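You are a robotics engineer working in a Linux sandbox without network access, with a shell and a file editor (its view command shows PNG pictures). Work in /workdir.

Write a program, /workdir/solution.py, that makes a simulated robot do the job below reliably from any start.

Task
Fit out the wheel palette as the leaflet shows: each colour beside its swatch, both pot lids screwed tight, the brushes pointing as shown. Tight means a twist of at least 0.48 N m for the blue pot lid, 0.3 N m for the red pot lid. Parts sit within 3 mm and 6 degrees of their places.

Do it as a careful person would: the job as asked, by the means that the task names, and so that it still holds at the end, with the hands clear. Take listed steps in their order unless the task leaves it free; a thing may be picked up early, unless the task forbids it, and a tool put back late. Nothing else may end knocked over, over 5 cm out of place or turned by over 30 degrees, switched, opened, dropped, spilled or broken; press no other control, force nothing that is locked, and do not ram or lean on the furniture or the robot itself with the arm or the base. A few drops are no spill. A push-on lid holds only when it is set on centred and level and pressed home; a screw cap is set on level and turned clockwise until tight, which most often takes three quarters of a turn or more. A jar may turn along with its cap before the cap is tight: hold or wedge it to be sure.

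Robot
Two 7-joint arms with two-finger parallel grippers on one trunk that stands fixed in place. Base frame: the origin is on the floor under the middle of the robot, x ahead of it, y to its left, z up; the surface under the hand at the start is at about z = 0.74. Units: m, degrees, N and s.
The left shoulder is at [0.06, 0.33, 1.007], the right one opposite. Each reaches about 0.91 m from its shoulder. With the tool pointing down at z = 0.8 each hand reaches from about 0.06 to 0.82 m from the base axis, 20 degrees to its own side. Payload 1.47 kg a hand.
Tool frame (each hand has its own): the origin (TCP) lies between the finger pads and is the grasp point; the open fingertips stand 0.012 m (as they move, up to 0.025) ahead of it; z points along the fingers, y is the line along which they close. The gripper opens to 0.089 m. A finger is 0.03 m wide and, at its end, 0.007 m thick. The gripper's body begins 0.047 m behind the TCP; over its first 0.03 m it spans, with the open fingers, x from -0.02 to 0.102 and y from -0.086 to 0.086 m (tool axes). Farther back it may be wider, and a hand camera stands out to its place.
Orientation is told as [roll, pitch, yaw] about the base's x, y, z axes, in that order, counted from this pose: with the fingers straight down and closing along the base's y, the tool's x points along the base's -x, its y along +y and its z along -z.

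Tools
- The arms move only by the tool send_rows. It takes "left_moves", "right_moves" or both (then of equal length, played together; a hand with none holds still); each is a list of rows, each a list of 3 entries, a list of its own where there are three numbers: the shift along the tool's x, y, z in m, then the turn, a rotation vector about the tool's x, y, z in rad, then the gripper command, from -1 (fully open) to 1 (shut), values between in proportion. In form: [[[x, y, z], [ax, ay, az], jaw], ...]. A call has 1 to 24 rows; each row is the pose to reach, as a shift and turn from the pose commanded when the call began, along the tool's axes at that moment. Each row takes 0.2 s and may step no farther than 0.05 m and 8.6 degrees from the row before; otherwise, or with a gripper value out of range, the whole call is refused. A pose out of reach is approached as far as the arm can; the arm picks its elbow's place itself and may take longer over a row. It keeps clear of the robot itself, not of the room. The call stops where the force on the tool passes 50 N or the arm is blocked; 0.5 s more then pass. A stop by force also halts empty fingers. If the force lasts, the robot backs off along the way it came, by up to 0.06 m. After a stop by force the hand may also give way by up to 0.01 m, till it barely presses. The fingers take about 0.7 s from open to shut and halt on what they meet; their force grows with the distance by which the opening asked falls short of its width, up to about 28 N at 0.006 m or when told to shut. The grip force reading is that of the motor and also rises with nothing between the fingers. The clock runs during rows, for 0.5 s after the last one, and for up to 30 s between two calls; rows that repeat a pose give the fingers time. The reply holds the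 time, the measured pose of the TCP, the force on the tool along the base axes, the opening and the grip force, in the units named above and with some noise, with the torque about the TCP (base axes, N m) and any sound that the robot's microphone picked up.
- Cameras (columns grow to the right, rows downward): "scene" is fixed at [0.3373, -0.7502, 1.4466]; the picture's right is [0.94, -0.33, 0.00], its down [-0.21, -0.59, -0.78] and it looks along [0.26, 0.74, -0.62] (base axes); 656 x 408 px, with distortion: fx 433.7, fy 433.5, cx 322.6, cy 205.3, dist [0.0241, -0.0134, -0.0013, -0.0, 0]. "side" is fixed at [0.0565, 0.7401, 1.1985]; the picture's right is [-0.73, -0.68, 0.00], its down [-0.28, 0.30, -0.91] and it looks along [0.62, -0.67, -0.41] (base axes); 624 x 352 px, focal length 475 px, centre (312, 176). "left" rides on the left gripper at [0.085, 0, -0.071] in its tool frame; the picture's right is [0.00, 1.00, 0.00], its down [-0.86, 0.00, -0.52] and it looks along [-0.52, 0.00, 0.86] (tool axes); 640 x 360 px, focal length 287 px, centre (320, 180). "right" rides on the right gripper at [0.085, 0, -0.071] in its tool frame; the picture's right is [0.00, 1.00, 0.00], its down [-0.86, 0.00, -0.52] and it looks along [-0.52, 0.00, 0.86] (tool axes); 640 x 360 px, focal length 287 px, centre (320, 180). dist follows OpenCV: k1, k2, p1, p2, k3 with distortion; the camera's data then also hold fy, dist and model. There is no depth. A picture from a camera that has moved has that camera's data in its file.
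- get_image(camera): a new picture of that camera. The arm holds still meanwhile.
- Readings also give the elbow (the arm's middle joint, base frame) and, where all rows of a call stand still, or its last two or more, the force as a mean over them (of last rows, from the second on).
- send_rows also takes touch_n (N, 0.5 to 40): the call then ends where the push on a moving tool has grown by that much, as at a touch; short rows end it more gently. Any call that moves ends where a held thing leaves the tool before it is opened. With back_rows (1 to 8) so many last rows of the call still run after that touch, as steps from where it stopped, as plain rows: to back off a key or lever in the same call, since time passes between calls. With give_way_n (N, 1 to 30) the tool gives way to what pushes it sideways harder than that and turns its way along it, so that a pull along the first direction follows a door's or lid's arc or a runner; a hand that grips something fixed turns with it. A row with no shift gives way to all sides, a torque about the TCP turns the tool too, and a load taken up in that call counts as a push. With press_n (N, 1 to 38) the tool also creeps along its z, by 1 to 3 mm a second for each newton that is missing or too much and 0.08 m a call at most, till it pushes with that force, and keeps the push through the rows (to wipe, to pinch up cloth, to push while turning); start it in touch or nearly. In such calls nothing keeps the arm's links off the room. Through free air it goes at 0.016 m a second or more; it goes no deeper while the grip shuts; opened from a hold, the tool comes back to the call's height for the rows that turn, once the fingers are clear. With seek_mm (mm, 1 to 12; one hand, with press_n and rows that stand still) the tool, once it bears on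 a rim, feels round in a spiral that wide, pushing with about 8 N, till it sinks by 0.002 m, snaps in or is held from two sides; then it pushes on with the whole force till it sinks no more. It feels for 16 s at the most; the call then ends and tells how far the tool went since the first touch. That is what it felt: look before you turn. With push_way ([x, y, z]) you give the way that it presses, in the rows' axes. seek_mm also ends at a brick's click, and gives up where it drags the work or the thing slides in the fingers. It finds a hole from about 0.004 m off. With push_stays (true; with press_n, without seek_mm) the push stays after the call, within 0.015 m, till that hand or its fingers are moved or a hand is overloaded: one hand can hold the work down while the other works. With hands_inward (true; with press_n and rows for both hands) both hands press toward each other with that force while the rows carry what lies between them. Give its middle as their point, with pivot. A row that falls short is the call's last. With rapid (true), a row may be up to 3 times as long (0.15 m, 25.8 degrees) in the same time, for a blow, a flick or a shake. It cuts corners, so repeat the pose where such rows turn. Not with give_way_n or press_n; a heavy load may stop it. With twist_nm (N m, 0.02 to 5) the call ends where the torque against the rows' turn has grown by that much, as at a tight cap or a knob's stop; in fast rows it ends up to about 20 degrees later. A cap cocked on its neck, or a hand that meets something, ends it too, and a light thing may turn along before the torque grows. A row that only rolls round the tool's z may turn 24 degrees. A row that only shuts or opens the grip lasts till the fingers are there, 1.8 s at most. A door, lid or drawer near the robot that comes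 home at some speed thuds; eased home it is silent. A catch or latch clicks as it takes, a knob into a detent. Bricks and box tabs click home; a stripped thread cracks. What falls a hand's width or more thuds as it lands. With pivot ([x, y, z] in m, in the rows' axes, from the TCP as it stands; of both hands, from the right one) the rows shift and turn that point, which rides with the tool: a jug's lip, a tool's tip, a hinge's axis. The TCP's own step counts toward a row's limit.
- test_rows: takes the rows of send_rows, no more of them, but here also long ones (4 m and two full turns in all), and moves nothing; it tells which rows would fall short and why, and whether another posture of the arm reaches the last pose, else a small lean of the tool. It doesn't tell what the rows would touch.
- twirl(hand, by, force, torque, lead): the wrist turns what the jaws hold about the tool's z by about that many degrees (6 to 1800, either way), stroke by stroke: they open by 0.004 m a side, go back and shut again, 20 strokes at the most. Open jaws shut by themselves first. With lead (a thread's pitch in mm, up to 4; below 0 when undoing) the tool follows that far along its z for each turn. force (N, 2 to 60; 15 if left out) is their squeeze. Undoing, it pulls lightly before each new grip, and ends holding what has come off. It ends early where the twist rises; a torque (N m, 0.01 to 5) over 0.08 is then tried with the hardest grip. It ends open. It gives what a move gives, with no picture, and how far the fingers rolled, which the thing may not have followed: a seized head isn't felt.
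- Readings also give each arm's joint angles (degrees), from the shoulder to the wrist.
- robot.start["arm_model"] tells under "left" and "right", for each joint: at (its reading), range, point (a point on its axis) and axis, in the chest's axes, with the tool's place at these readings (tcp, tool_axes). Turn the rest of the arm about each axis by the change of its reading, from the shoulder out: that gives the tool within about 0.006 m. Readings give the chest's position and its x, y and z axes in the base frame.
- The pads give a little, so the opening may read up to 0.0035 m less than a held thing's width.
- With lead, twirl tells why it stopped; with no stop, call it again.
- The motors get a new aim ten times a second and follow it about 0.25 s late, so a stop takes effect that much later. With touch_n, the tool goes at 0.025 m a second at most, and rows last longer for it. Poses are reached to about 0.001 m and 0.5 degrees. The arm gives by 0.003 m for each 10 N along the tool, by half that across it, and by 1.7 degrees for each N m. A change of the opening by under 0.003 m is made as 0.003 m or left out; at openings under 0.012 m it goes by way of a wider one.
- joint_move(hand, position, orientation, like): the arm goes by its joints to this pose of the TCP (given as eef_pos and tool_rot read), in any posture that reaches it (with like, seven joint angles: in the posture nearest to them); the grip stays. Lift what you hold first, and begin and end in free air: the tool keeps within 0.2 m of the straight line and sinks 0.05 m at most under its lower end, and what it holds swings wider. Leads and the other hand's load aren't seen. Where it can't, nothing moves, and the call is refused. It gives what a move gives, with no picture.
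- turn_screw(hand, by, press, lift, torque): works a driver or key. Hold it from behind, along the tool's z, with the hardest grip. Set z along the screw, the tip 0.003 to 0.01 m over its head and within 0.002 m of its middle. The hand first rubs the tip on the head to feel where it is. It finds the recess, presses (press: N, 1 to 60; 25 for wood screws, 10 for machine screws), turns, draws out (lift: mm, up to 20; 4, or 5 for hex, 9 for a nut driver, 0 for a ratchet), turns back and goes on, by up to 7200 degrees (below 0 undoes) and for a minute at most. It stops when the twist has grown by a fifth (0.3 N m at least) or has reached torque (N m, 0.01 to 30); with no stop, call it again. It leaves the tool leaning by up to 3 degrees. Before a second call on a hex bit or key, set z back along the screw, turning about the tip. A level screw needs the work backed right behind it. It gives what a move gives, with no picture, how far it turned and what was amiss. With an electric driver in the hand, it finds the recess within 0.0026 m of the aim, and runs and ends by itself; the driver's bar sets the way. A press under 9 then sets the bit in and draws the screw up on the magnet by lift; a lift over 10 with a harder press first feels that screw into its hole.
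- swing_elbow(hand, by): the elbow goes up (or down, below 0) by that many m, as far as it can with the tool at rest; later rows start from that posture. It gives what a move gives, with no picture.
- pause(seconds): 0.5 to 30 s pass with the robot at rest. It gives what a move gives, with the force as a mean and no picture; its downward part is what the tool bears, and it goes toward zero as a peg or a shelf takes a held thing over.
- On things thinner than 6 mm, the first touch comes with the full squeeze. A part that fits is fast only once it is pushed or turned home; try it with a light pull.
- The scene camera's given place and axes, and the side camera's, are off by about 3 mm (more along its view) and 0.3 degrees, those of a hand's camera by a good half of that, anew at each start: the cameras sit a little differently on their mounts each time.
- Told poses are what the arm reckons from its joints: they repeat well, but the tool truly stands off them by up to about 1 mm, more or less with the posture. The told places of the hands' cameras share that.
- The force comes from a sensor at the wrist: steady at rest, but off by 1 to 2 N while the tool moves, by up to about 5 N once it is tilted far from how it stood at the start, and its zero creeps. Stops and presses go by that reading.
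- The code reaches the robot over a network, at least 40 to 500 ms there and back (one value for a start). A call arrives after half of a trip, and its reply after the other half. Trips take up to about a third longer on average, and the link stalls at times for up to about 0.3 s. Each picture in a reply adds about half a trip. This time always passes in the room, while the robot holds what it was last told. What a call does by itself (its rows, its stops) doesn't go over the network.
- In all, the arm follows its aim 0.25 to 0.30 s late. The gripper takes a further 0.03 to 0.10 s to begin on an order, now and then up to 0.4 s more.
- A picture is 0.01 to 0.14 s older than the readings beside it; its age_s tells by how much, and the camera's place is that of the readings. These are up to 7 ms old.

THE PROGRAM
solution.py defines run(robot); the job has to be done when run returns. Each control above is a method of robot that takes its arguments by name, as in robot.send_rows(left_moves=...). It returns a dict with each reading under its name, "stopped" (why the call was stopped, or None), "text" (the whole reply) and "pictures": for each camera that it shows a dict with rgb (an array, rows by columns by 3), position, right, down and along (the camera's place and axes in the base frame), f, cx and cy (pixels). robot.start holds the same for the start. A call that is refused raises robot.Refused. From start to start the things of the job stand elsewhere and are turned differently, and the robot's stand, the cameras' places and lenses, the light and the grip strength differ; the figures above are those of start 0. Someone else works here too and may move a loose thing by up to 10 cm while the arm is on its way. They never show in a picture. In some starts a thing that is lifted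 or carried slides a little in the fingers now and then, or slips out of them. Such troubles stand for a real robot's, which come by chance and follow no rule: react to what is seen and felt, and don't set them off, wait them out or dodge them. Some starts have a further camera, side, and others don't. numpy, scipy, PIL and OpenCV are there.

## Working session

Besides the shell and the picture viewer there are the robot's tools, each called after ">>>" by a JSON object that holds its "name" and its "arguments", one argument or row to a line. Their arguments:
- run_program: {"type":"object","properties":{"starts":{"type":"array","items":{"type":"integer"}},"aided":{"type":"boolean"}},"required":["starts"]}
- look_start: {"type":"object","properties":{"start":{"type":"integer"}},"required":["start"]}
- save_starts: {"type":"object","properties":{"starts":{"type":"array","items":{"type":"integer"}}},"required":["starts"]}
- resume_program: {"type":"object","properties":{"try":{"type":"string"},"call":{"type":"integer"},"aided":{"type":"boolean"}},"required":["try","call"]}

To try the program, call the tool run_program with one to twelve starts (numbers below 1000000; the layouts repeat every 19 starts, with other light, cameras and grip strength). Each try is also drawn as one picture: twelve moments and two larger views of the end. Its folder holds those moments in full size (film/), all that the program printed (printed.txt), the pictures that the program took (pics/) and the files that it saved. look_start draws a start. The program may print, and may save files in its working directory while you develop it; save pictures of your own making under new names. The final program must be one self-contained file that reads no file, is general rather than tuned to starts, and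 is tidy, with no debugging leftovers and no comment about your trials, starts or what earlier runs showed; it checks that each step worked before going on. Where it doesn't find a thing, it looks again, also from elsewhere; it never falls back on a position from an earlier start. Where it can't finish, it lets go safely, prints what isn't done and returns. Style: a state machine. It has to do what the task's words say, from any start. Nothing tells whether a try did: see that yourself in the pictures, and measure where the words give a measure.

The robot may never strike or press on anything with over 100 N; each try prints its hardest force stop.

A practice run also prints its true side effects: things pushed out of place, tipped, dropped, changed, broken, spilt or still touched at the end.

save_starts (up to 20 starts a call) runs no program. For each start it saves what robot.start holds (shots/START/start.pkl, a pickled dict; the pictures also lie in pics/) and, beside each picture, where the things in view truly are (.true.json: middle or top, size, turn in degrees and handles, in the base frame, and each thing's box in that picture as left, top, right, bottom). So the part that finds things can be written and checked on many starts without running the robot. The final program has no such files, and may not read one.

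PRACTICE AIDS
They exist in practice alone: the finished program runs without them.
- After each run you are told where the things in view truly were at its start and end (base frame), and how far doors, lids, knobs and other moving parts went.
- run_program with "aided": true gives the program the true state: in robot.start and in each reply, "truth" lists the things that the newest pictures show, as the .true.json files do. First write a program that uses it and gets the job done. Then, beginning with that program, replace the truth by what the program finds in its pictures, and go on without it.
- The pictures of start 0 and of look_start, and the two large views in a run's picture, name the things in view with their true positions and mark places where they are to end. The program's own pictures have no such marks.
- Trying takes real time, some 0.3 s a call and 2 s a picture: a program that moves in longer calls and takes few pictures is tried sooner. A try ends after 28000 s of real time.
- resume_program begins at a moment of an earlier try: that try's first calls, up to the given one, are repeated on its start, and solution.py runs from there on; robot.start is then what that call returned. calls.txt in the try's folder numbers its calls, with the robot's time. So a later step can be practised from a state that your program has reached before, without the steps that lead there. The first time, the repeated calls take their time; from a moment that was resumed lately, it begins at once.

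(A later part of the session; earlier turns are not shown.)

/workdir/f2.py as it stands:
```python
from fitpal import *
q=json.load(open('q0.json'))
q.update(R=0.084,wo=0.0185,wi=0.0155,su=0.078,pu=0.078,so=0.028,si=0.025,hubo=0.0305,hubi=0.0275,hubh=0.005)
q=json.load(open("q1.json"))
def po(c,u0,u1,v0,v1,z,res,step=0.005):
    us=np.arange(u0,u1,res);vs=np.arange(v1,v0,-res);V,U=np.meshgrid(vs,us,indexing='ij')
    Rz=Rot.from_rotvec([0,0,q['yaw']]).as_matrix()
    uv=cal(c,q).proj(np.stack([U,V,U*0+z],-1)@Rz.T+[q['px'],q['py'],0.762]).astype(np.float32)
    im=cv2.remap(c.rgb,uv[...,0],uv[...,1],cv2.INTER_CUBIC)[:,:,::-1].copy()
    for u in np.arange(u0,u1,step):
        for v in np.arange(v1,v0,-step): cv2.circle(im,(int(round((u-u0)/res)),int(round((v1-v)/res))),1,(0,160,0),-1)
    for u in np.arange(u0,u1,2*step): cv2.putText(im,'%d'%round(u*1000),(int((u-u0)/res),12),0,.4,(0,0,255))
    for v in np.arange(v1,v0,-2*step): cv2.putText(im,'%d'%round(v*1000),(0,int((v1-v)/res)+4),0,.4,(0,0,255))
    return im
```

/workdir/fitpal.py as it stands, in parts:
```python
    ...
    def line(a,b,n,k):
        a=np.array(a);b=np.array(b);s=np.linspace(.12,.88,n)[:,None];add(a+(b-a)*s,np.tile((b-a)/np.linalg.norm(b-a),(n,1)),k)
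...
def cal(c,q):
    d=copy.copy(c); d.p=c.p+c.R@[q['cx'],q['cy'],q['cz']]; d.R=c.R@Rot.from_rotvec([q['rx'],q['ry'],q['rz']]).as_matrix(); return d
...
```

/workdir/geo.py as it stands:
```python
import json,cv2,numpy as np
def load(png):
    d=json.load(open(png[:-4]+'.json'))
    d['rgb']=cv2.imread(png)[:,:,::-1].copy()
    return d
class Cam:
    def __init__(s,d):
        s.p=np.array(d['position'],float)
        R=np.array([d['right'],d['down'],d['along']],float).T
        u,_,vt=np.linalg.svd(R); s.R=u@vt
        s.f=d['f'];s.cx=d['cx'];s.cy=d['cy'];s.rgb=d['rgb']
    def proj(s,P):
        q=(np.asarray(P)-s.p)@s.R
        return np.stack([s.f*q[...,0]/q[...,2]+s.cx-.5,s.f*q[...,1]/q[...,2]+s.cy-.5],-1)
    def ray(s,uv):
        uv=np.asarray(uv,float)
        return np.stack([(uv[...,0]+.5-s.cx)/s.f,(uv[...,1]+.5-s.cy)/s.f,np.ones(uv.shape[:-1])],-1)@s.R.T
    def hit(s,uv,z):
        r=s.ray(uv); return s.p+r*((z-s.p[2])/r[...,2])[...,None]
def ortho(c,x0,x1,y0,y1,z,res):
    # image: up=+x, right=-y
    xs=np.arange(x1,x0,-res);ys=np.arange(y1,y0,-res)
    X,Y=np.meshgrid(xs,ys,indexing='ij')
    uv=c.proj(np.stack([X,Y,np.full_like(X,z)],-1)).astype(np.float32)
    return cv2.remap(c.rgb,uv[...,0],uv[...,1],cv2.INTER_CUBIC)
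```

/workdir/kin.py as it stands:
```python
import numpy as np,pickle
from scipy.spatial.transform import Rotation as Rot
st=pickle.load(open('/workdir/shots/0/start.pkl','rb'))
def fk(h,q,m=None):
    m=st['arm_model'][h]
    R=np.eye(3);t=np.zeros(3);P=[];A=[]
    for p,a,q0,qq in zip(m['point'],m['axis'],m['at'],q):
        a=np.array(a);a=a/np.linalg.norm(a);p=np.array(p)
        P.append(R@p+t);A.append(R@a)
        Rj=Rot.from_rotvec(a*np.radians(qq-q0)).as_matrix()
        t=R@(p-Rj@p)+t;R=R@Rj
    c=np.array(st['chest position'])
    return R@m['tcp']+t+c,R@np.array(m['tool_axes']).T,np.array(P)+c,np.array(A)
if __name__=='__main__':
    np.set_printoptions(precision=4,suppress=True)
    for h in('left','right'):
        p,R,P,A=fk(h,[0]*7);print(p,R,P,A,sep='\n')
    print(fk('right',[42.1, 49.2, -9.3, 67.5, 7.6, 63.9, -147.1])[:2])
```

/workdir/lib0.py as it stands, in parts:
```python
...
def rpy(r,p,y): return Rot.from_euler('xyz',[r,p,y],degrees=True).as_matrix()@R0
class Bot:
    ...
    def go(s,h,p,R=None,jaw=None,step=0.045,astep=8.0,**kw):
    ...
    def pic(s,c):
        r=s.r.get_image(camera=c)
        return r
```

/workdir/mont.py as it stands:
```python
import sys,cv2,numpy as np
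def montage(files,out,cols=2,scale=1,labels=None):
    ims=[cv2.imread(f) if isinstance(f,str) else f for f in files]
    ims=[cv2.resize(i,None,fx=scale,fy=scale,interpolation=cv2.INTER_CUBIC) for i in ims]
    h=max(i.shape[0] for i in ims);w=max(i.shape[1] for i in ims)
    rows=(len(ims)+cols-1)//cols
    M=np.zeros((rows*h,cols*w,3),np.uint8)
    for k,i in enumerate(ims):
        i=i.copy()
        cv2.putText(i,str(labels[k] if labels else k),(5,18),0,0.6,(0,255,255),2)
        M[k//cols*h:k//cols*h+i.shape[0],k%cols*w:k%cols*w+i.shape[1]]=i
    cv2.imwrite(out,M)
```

View /workdir/v/a.png

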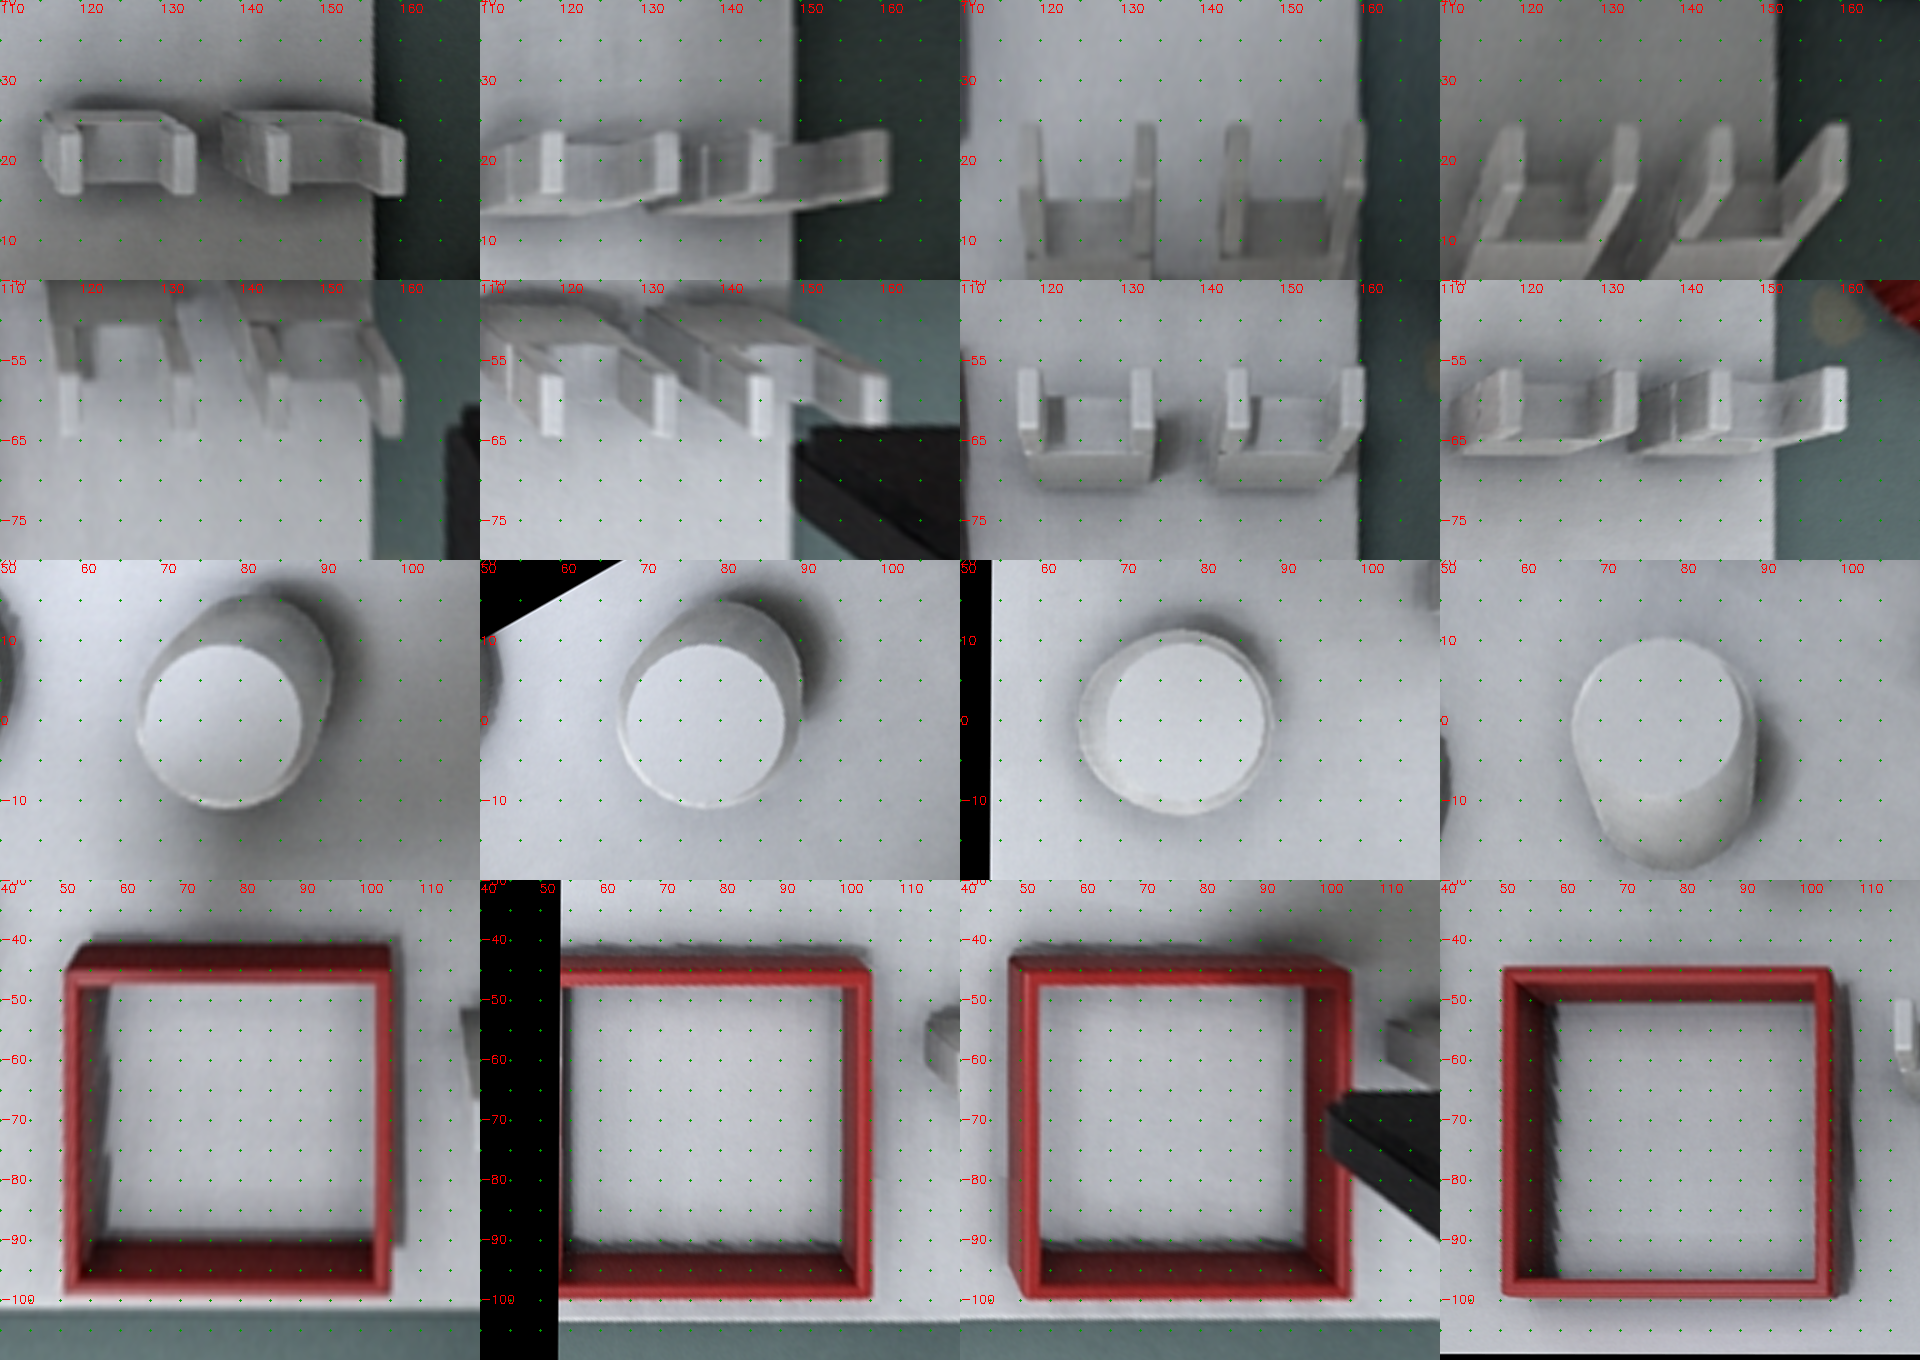

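```bash
cd /workdir
cat lib0.py > solution.py; cat >> solution.py <<'E'
def run(robot):
    b=Bot(robot)
    def T(r):
        for t in r['truth']:
            if 'cake' not in t['name']: print('   ',t)
    b.go('left',[0.35,0.45,1.05],rpy(0,0,0))
    b.go('right',[0.72,-0.125,0.88],rpy(0,-30,0)); b.pic('right')
    b.go('right',[0.78,-0.125,0.845],rpy(0,-30,0),touch_n=4); b.pic('right')
    b.go('right',[0.79,-0.125,0.82],rpy(0,-30,0),touch_n=4); b.pic('right')
    b.go('right',[0.70,-0.125,0.88],rpy(0,-30,0))
    b.go('right',[0.52,-0.29,0.87],rpy(0,0,0)); T(b.pic('right'))
    b.go('right',[0.53,-0.27,0.83],rpy(0,0,0)); T(b.pic('right'))
    b.go('right',[0.51,-0.28,0.80],rpy(0,-25,0)); T(b.pic('right'))
    b.go('right',[0.51,-0.27,0.86],rpy(0,0,0))
    b.go('right',[0.51,-0.27,0.84],rpy(0,0,-170)); T(b.pic('right'))
    b.go('right',[0.68,-0.28,0.85],rpy(0,0,-30)); T(b.pic('right'))
    b.go('right',[0.68,-0.38,0.83],rpy(0,0,-30)); T(b.pic('right'))
E
```

```text
(no output)
```

>>> {"name": "run_program", "arguments": {
  "starts": [0],
  "aided": true
}}

```text
start 0: the program ran to its end; ended at 32 s after 21 calls; force stops 0; side effects: none; picture: runs/004_start0/film.png
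truly, at the start (base frame, m): wheel palette middle [0.623, 0.0, 0.765], turned -90.0 degrees; green colour cake middle [0.464, 0.387, 0.756], turned -77.0 degrees; pink colour cake middle [0.385, 0.199, 0.748], turned -1.0 degrees; black colour cake middle [0.465, 0.301, 0.756], turned -41.0 degrees; yellow colour cake middle [0.582, 0.39, 0.756], turned -34.0 degrees; blue colour cake middle [0.578, 0.284, 0.756], turned -94.0 degrees; brown colour cake middle [0.572, 0.199, 0.756], turned 35.0 degrees; red colour cake middle [0.759, 0.277, 0.756], turned 159.0 degrees; grey colour cake middle [0.633, 0.289, 0.756], turned 90.0 degrees; teal colour cake middle [0.65, 0.336, 0.756], turned -114.0 degrees; orange colour cake middle [0.687, 0.401, 0.754], turned 148.0 degrees; beige colour cake middle [0.686, 0.249, 0.756], turned 62.0 degrees; purple colour cake middle [0.739, 0.404, 0.753], turned 170.0 degrees; mixing cup middle [0.693, -0.394, 0.759], turned 113.0 degrees; masking tape roll middle [0.457, -0.121, 0.757], turned -173.0 degrees; blue water pot middle [0.728, -0.213, 0.77], turned -90.0 degrees
truly, at the end (base frame, m): wheel palette middle [0.623, 0.0, 0.765], turned -90.0 degrees; green colour cake middle [0.464, 0.387, 0.756], turned -77.0 degrees; pink colour cake middle [0.385, 0.199, 0.748], turned -1.0 degrees; black colour cake middle [0.465, 0.301, 0.756], turned -41.0 degrees; yellow colour cake middle [0.582, 0.39, 0.756], turned -34.0 degrees; blue colour cake middle [0.578, 0.284, 0.756], turned -94.0 degrees; brown colour cake middle [0.572, 0.199, 0.756], turned 35.0 degrees; red colour cake middle [0.759, 0.277, 0.756], turned 159.0 degrees; grey colour cake middle [0.633, 0.289, 0.756], turned 90.0 degrees; teal colour cake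 middle [0.65, 0.336, 0.756], turned -114.0 degrees; orange colour cake middle [0.687, 0.401, 0.754], turned 148.0 degrees; beige colour cake middle [0.686, 0.249, 0.756], turned 62.0 degrees; purple colour cake middle [0.739, 0.404, 0.753], turned 170.0 degrees; mixing cup middle [0.693, -0.394, 0.759], turned 113.0 degrees; masking tape roll middle [0.457, -0.121, 0.757], turned -173.0 degrees; blue water pot middle [0.728, -0.213, 0.77], turned -90.0 degrees
13, 0.77], 'size': [0.048, 0.048, 0.045], 'yaw': -90.0, 'tilt': 0, 'foot_top_z': [0.748, 0.793]}
go right [ 0.51 -0.27  0.86] -> [0.5102, -0.2706, 0.8604] [0.2, 0.1, 0.0] None [0.5, 0.1, 0.0] 0.0888 [11.4, 5.6, -4.0, 129.2, 0.8, 45.3, -173.2] 19.4
go right [ 0.51 -0.27  0.84] -> [0.5091, -0.2704, 0.8397] [-0.1, -0.1, -170.1] None [-0.5, 0.4, -0.2] 0.0888 [19.9, 7.9, -12.4, 130.5, 2.6, 41.9, -4.3] 24.5
    {'name': 'wheel palette', 'centre': [0.623, 0.0, 0.765], 'size': [0.33, 0.218, 0.034], 'yaw': -90.0, 'tilt': 0, 'foot_top_z': [0.748, 0.782]}
    {'name': 'mixing cup', 'centre': [0.693, -0.394, 0.759], 'size': [0.054, 0.054, 0.022], 'yaw': 113.0, 'tilt': 0, 'foot_top_z': [0.748, 0.77]}
    {'name': 'masking tape roll', 'centre': [0.457, -0.121, 0.757], 'size': [0.042, 0.04, 0.018], 'yaw': -173.0, 'tilt': 0, 'foot_top_z': [0.748, 0.766]}
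    {'name': 'blue water pot', 'centre': [0.728, -0.213, 0.77], 'size': [0.048, 0.048, 0.045], 'yaw': -90.0, 'tilt': 0, 'foot_top_z': [0.748, 0.793]}
go right [ 0.68 -0.28  0.85] -> [0.681, -0.2803, 0.8511] [-0.2, 0.0, -29.9] None [0.1, 0.1, 0.3] 0.0888 [-0.8, 36.4, 7.1, 85.5, -5.1, 58.5, -142.5] 29.2
    {'name': 'wheel palette', 'centre': [0.623, 0.0, 0.765], 'size': [0.33, 0.218, 0.034], 'yaw': -90.0, 'tilt': 0, 'foot_top_z': [0.748, 0.782]}
    {'name': 'mixing cup', 'centre': [0.693, -0.394, 0.759], 'size': [0.054, 0.054, 0.022], 'yaw': 113.0, 'tilt': 0, 'foot_top_z': [0.748, 0.77]}
    {'name': 'masking tape roll', 'centre': [0.457, -0.121, 0.757], 'size': [0.042, 0.04, 0.018], 'yaw': -173.0, 'tilt': 0, 'foot_top_z': [0.748, 0.766]}
    {'name': 'blue water pot', 'centre': [0.728, -0.213, 0.77], 'size': [0.048, 0.048, 0.045], 'yaw': -90.0, 'tilt': 0, 'foot_top_z': [0.748, 0.793]}
go right [ 0.68 -0.38  0.83] -> [0.679, -0.3796, 0.8291] [0.2, -0.1, -30.2] None [-0.1, 0.0, 0.0] 0.0888 [-9.5, 37.5, 6.2, 87.6, -4.4, 55.0, -151.8] 31.6
    {'name': 'wheel palette', 'centre': [0.623, 0.0, 0.765], 'size': [0.33, 0.218, 0.034], 'yaw': -90.0, 'tilt': 0, 'foot_top_z': [0.748, 0.782]}
    {'name': 'mixing cup', 'centre': [0.693, -0.394, 0.759], 'size': [0.054, 0.054, 0.022], 'yaw': 113.0, 'tilt': 0, 'foot_top_z': [0.748, 0.77]}
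    {'name': 'masking tape roll', 'centre': [0.457, -0.121, 0.757], 'size': [0.042, 0.04, 0.018], 'yaw': -173.0, 'tilt': 0, 'foot_top_z': [0.748, 0.766]}
    {'name': 'blue water pot', 'centre': [0.728, -0.213, 0.77], 'size': [0.048, 0.048, 0.045], 'yaw': -90.0, 'tilt': 0, 'foot_top_z': [0.748, 0.793]}
```

View /workdir/runs/003_start0/film.png

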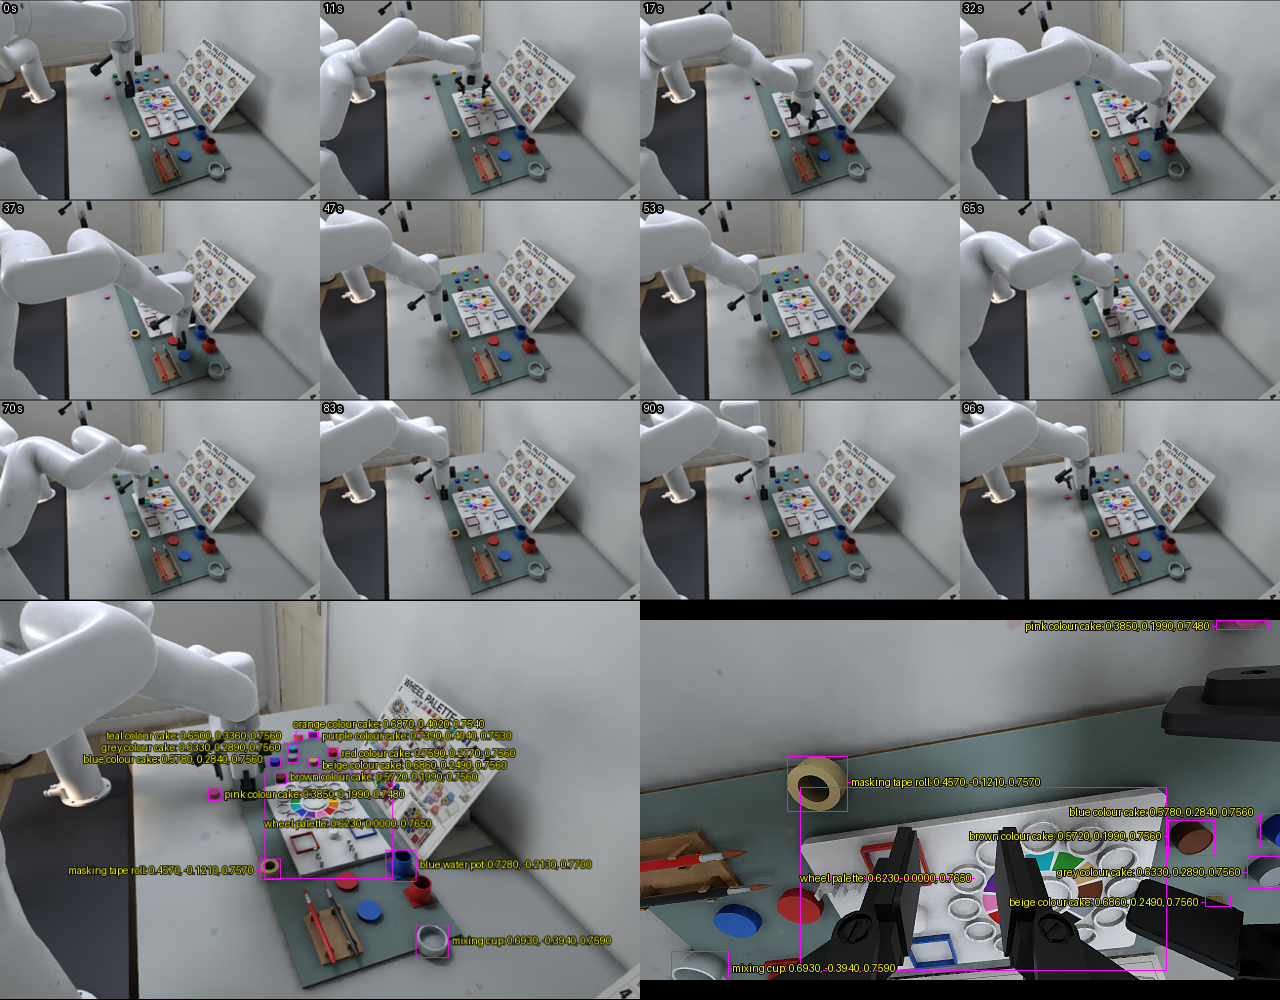

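```bash
cd /workdir; python3 -c "
from mont import *
import glob
fs=sorted(glob.glob('runs/004_start0/pics/0*_right.png'))[1:]
print([f[-13:] for f in fs])
ims=[cv2.rotate(cv2.imread(f),cv2.ROTATE_180) for f in fs]
montage([ims[k] for k in (1,2,4,5,6,8)],'v/a.png',2,1.5,labels=[fs[k][-13:-4] for k in (1,2,4,5,6,8)])
"; grep "^go" runs/004_start0/printed.txt | cut -c1-150 | head -5
```

```text
['003_right.png', '006_right.png', '008_right.png', '012_right.png', '014_right.png', '016_right.png', '021_right.png', '023_right.png', '026_right.png']
go left [0.35 0.45 1.05] -> [0.3502, 0.4495, 1.0496] [-0.2, -0.1, -0.1] None [0.1, -0.3, 0.3] 0.0888 [43.0, -51.5, -42.7, 130.5, -32.0, 91.8, -168.2] 
go right [ 0.72  -0.125  0.88 ] -> [0.7202, -0.1248, 0.8819] [0.1, -29.8, -0.2] None [0.2, 0.1, 1.3] 0.0888 [38.5, 33.9, -22.6, 99.3, 3.9, 21.0, -160.
go right [ 0.78  -0.125  0.845] -> [0.7795, -0.1247, 0.8432] [-0.1, -30.2, 0.3] None [0.0, -0.2, 0.3] 0.0888 [29.4, 47.0, -15.9, 82.7, 2.8, 23.0, -161
go right [ 0.79  -0.125  0.82 ] -> [0.7902, -0.1249, 0.8193] [-0.1, -30.1, -0.2] None [0.0, -0.2, 0.2] 0.0888 [28.2, 51.4, -15.3, 78.8, 2.8, 22.6, -16
go right [ 0.7   -0.125  0.88 ] -> [0.7004, -0.1256, 0.8808] [0.2, -29.9, 0.3] None [0.0, -0.3, 0.2] 0.0888 [36.6, 30.0, -19.4, 104.7, -2.7, 18.6, -15
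```

View /workdir/v/a.png

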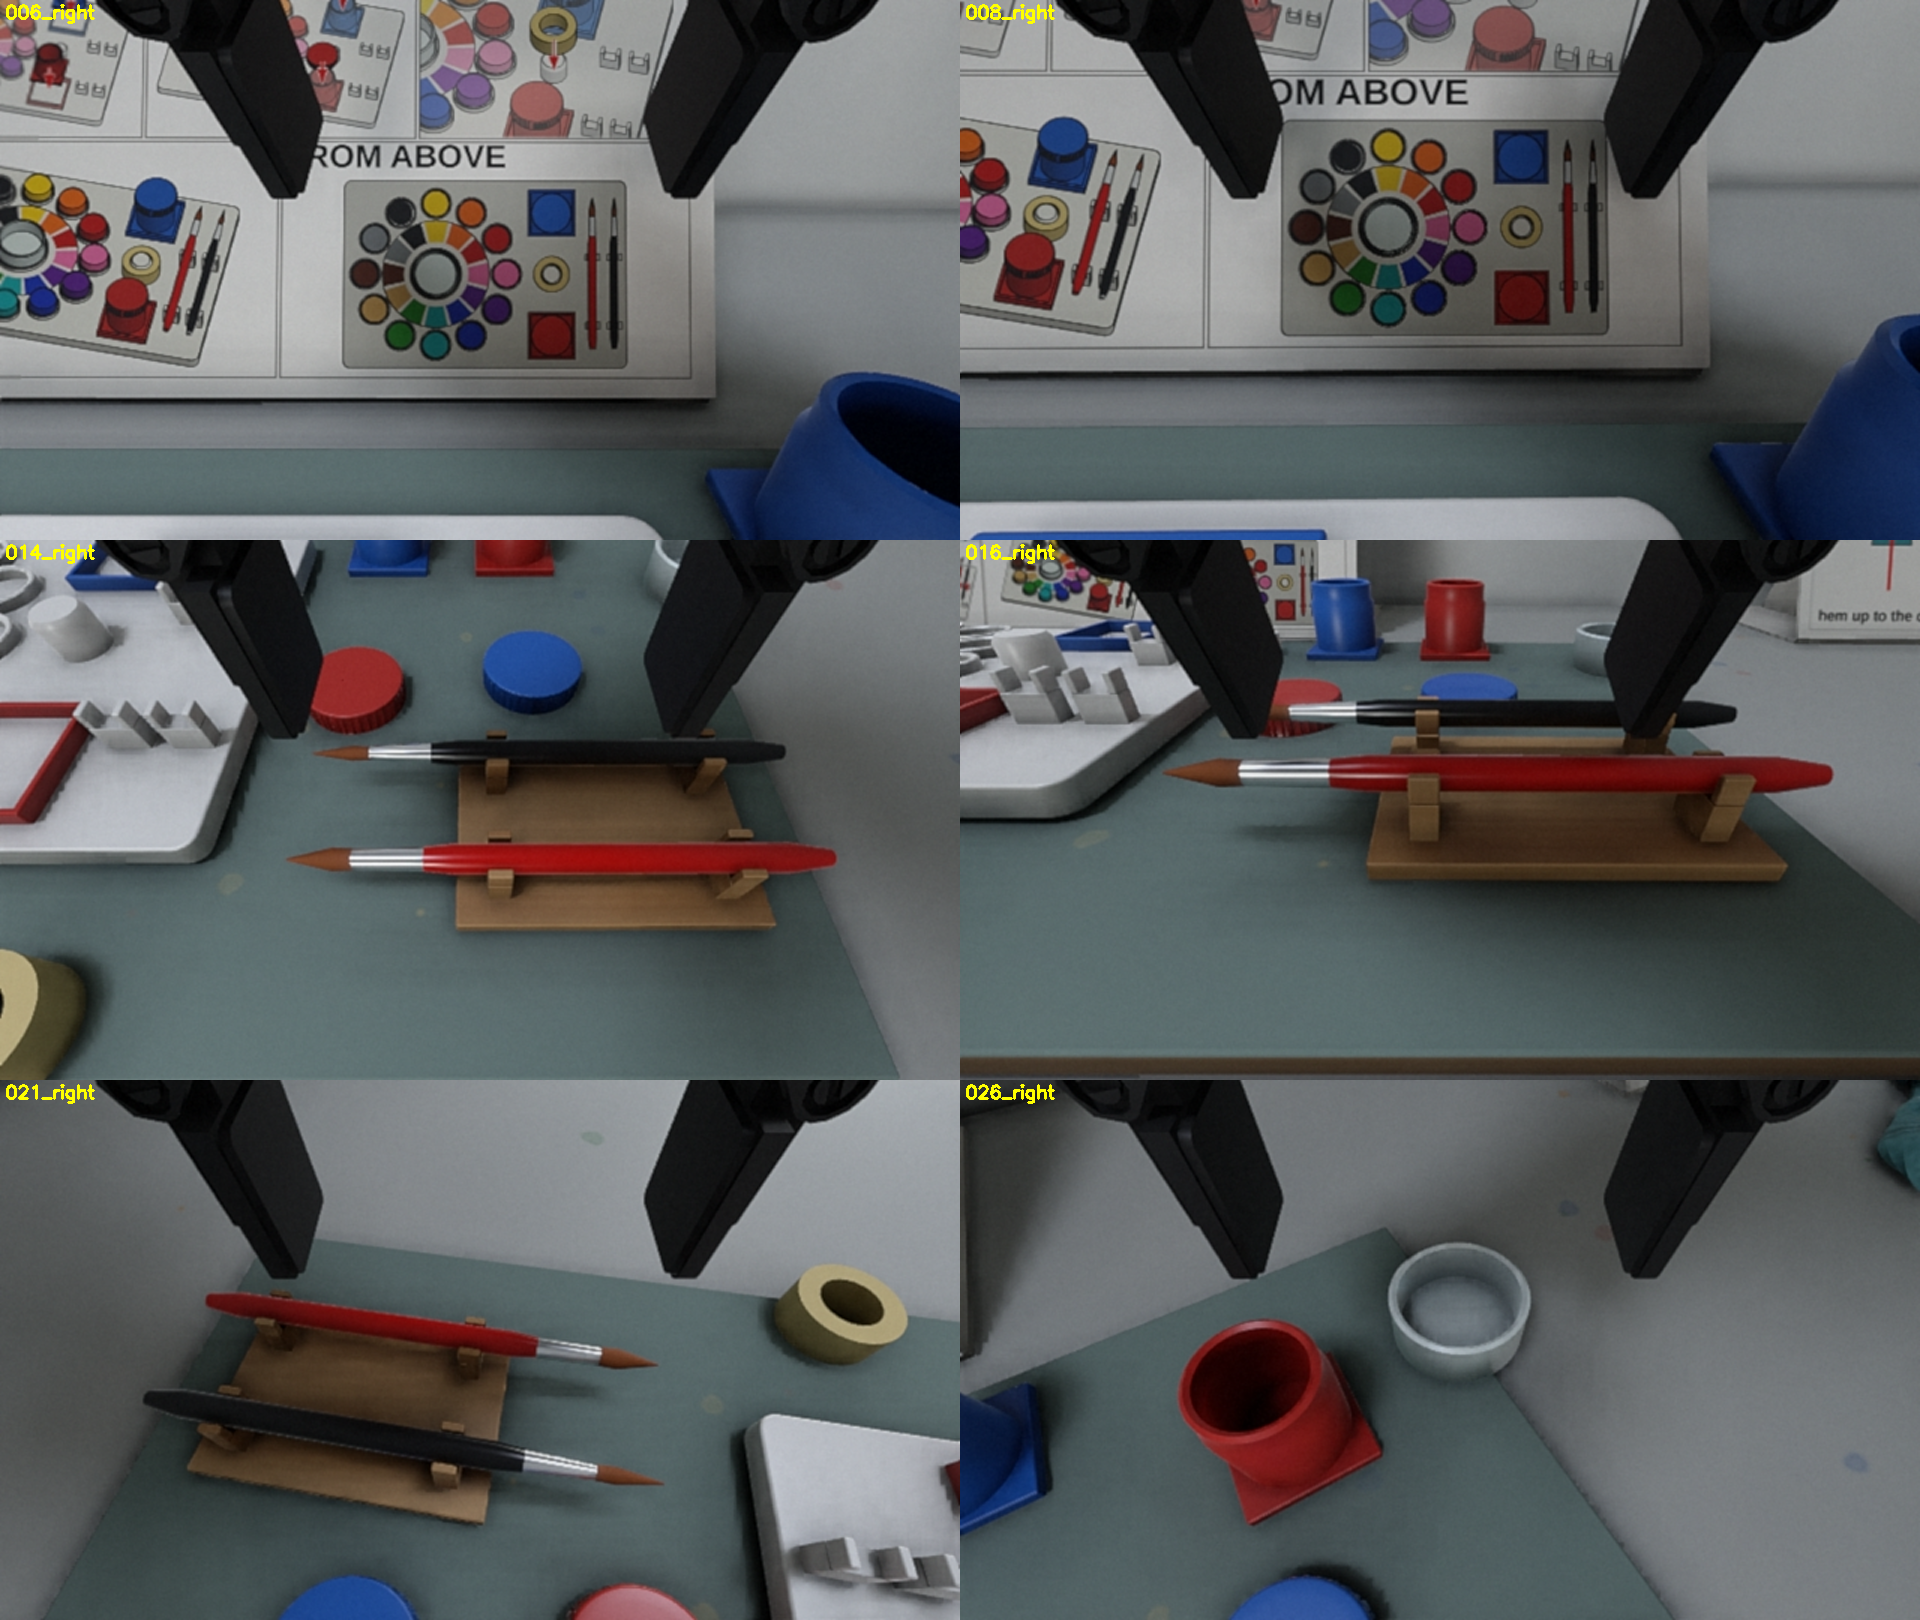

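```bash
cd /workdir; python3 -c "
from f2 import *
im=cv2.rotate(cv2.imread('runs/004_start0/pics/008_right.png'),cv2.ROTATE_180)
# pixel picks from the 1.5x montage
px=np.array([[1388,145],[1470,227],[1388,309],[1305,227],[1521,156],[1522,297],[1521,227],[1430,157],[1347,298]],float);px[:,0]-=960;px=(px+.5)/1.5-.5
w=lambda a:[-58+83*np.cos(np.radians(a)),83*np.sin(np.radians(a))]
uv=np.array([w(90),w(0),w(270),w(180),[78,72],[78,-72],[78,0],w(60),w(240)])
H,_=cv2.findHomography(np.c_[(uv[:,0]-40)*8,(115-uv[:,1])*4][:,:]*[.5,1],px)
o=cv2.warpPerspective(im,H,(560,920),flags=cv2.INTER_CUBIC|cv2.WARP_INVERSE_MAP)
o=cv2.convertScaleAbs(o,alpha=1.6)
for v in range(-110,115,10):
    cv2.putText(o,str(v),(520,(115-v)*4+4),0,.4,(0,255,255))
    for u in (113,139,165): cv2.line(o,((u-40)*4-6,(115-v)*4),((u-40)*4+6,(115-v)*4),(0,255,0))
ims=[]
for n in ['014','021']:
    c=cal(Cam(load(f'runs/004_start0/pics/{n}_right.png')),q)
    for z in (0.772,):
        a=ortho(c,0.46,0.56,-0.385,-0.18,z,0.0002)[:,:,::-1].copy()
        for k in range(0,a.shape[1],50): 
            cv2.putText(a,str(int(round(-180-k*.2))),(k,12),0,.4,(0,255,255))
            for j in range(0,500,25): cv2.circle(a,(k,j),1,(0,255,0),-1)
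        for j in range(0,500,50): cv2.putText(a,str(int(round(560-j*.2))),(0,j+4),0,.4,(0,255,255))
        ims.append(a[:460])
cv2.imwrite('v/a.png',np.hstack([o,np.vstack(ims)]))
"
```

```text
(no output)
```

View /workdir/v/a.png

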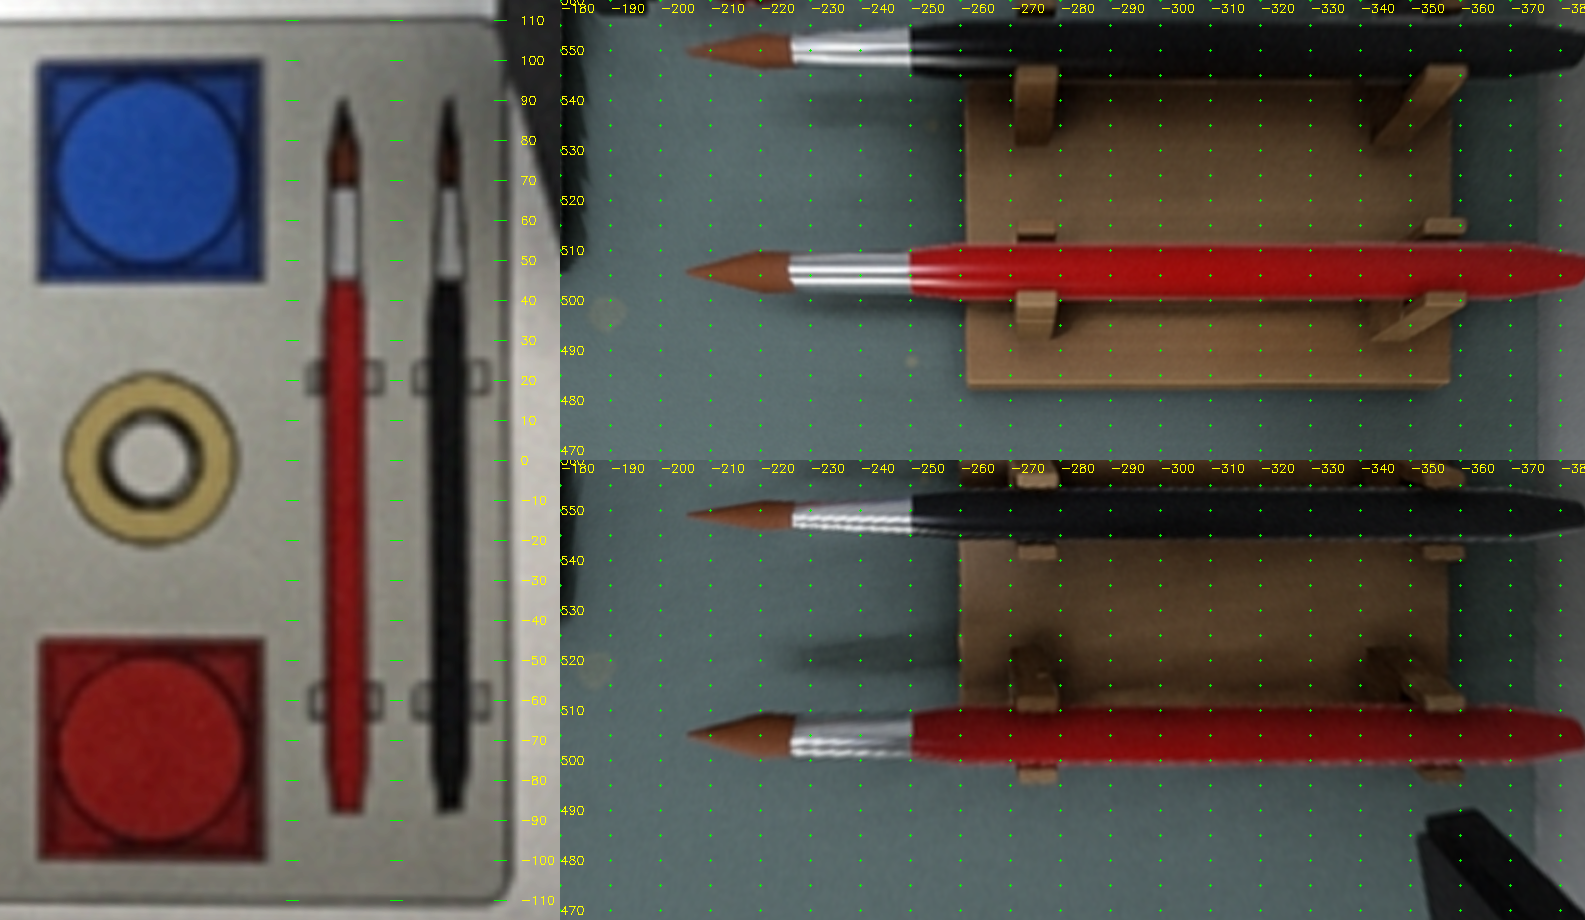

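```bash
cd /workdir
python3 -c "
from f2 import *
def o(run,n,x0,x1,y0,y1,z,res=0.000167):
    c=cal(Cam(load(f'runs/{run}_start0/pics/{n}_right.png')),q)
    a=ortho(c,x0,x1,y0,y1,z,res)[:,:,::-1].copy()[:420,:480]
    a=cv2.convertScaleAbs(a,alpha=1.5)
    for k in range(0,a.shape[1],30):
        if k%60==0: cv2.putText(a,str(int(round(1000*(y1-k*res)))),(k,12),0,.4,(0,255,255))
        for j in range(0,420,30): cv2.circle(a,(k,j),1,(0,255,0),-1)
    for j in range(0,420,60): cv2.putText(a,str(int(round(1000*(x1-j*res)))),(0,j+4),0,.4,(0,255,255))
    return a
r1=np.hstack([o('003',n,0.58,0.65,-0.24,-0.16,0.760) for n in('016','033','036')]+[o('002','023',0.58,0.65,-0.24,-0.16,0.760)])
r2=np.hstack([o('003',n,0.565,0.635,-0.32,-0.24,0.760) for n in('016','033','036')]+[o('002','023',0.565,0.635,-0.32,-0.24,0.760)])
r3=np.hstack([o('002','023',0.69,0.76,-0.33,-0.25,0.793),o('004','026',0.69,0.76,-0.33,-0.25,0.793),o('004','026',0.69,0.76,-0.33,-0.25,0.752),o('002','023',0.69,0.76,-0.25,-0.17,0.793)])
cv2.imwrite('v/a.png',np.vstack([r1,r2,r3]))
c=cal(Cam(load('runs/003_start0/pics/031_right.png')),q)
Z,Y=np.meshgrid(np.arange(0.80,0.74,-0.0001),np.arange(-0.25,-0.33,-0.0001),indexing='ij')
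uv=c.proj(np.stack([Y*0+0.728,Y,Z],-1)).astype(np.float32)
a=cv2.remap(c.rgb,uv[...,0],uv[...,1],cv2.INTER_CUBIC)[:,:,::-1].copy()
for k in range(0,800,50):
    for j in range(0,600,50): cv2.circle(a,(k,j),1,(0,255,0),-1)
cv2.imwrite('v/b.png',a)
"
```

```text
(no output)
```

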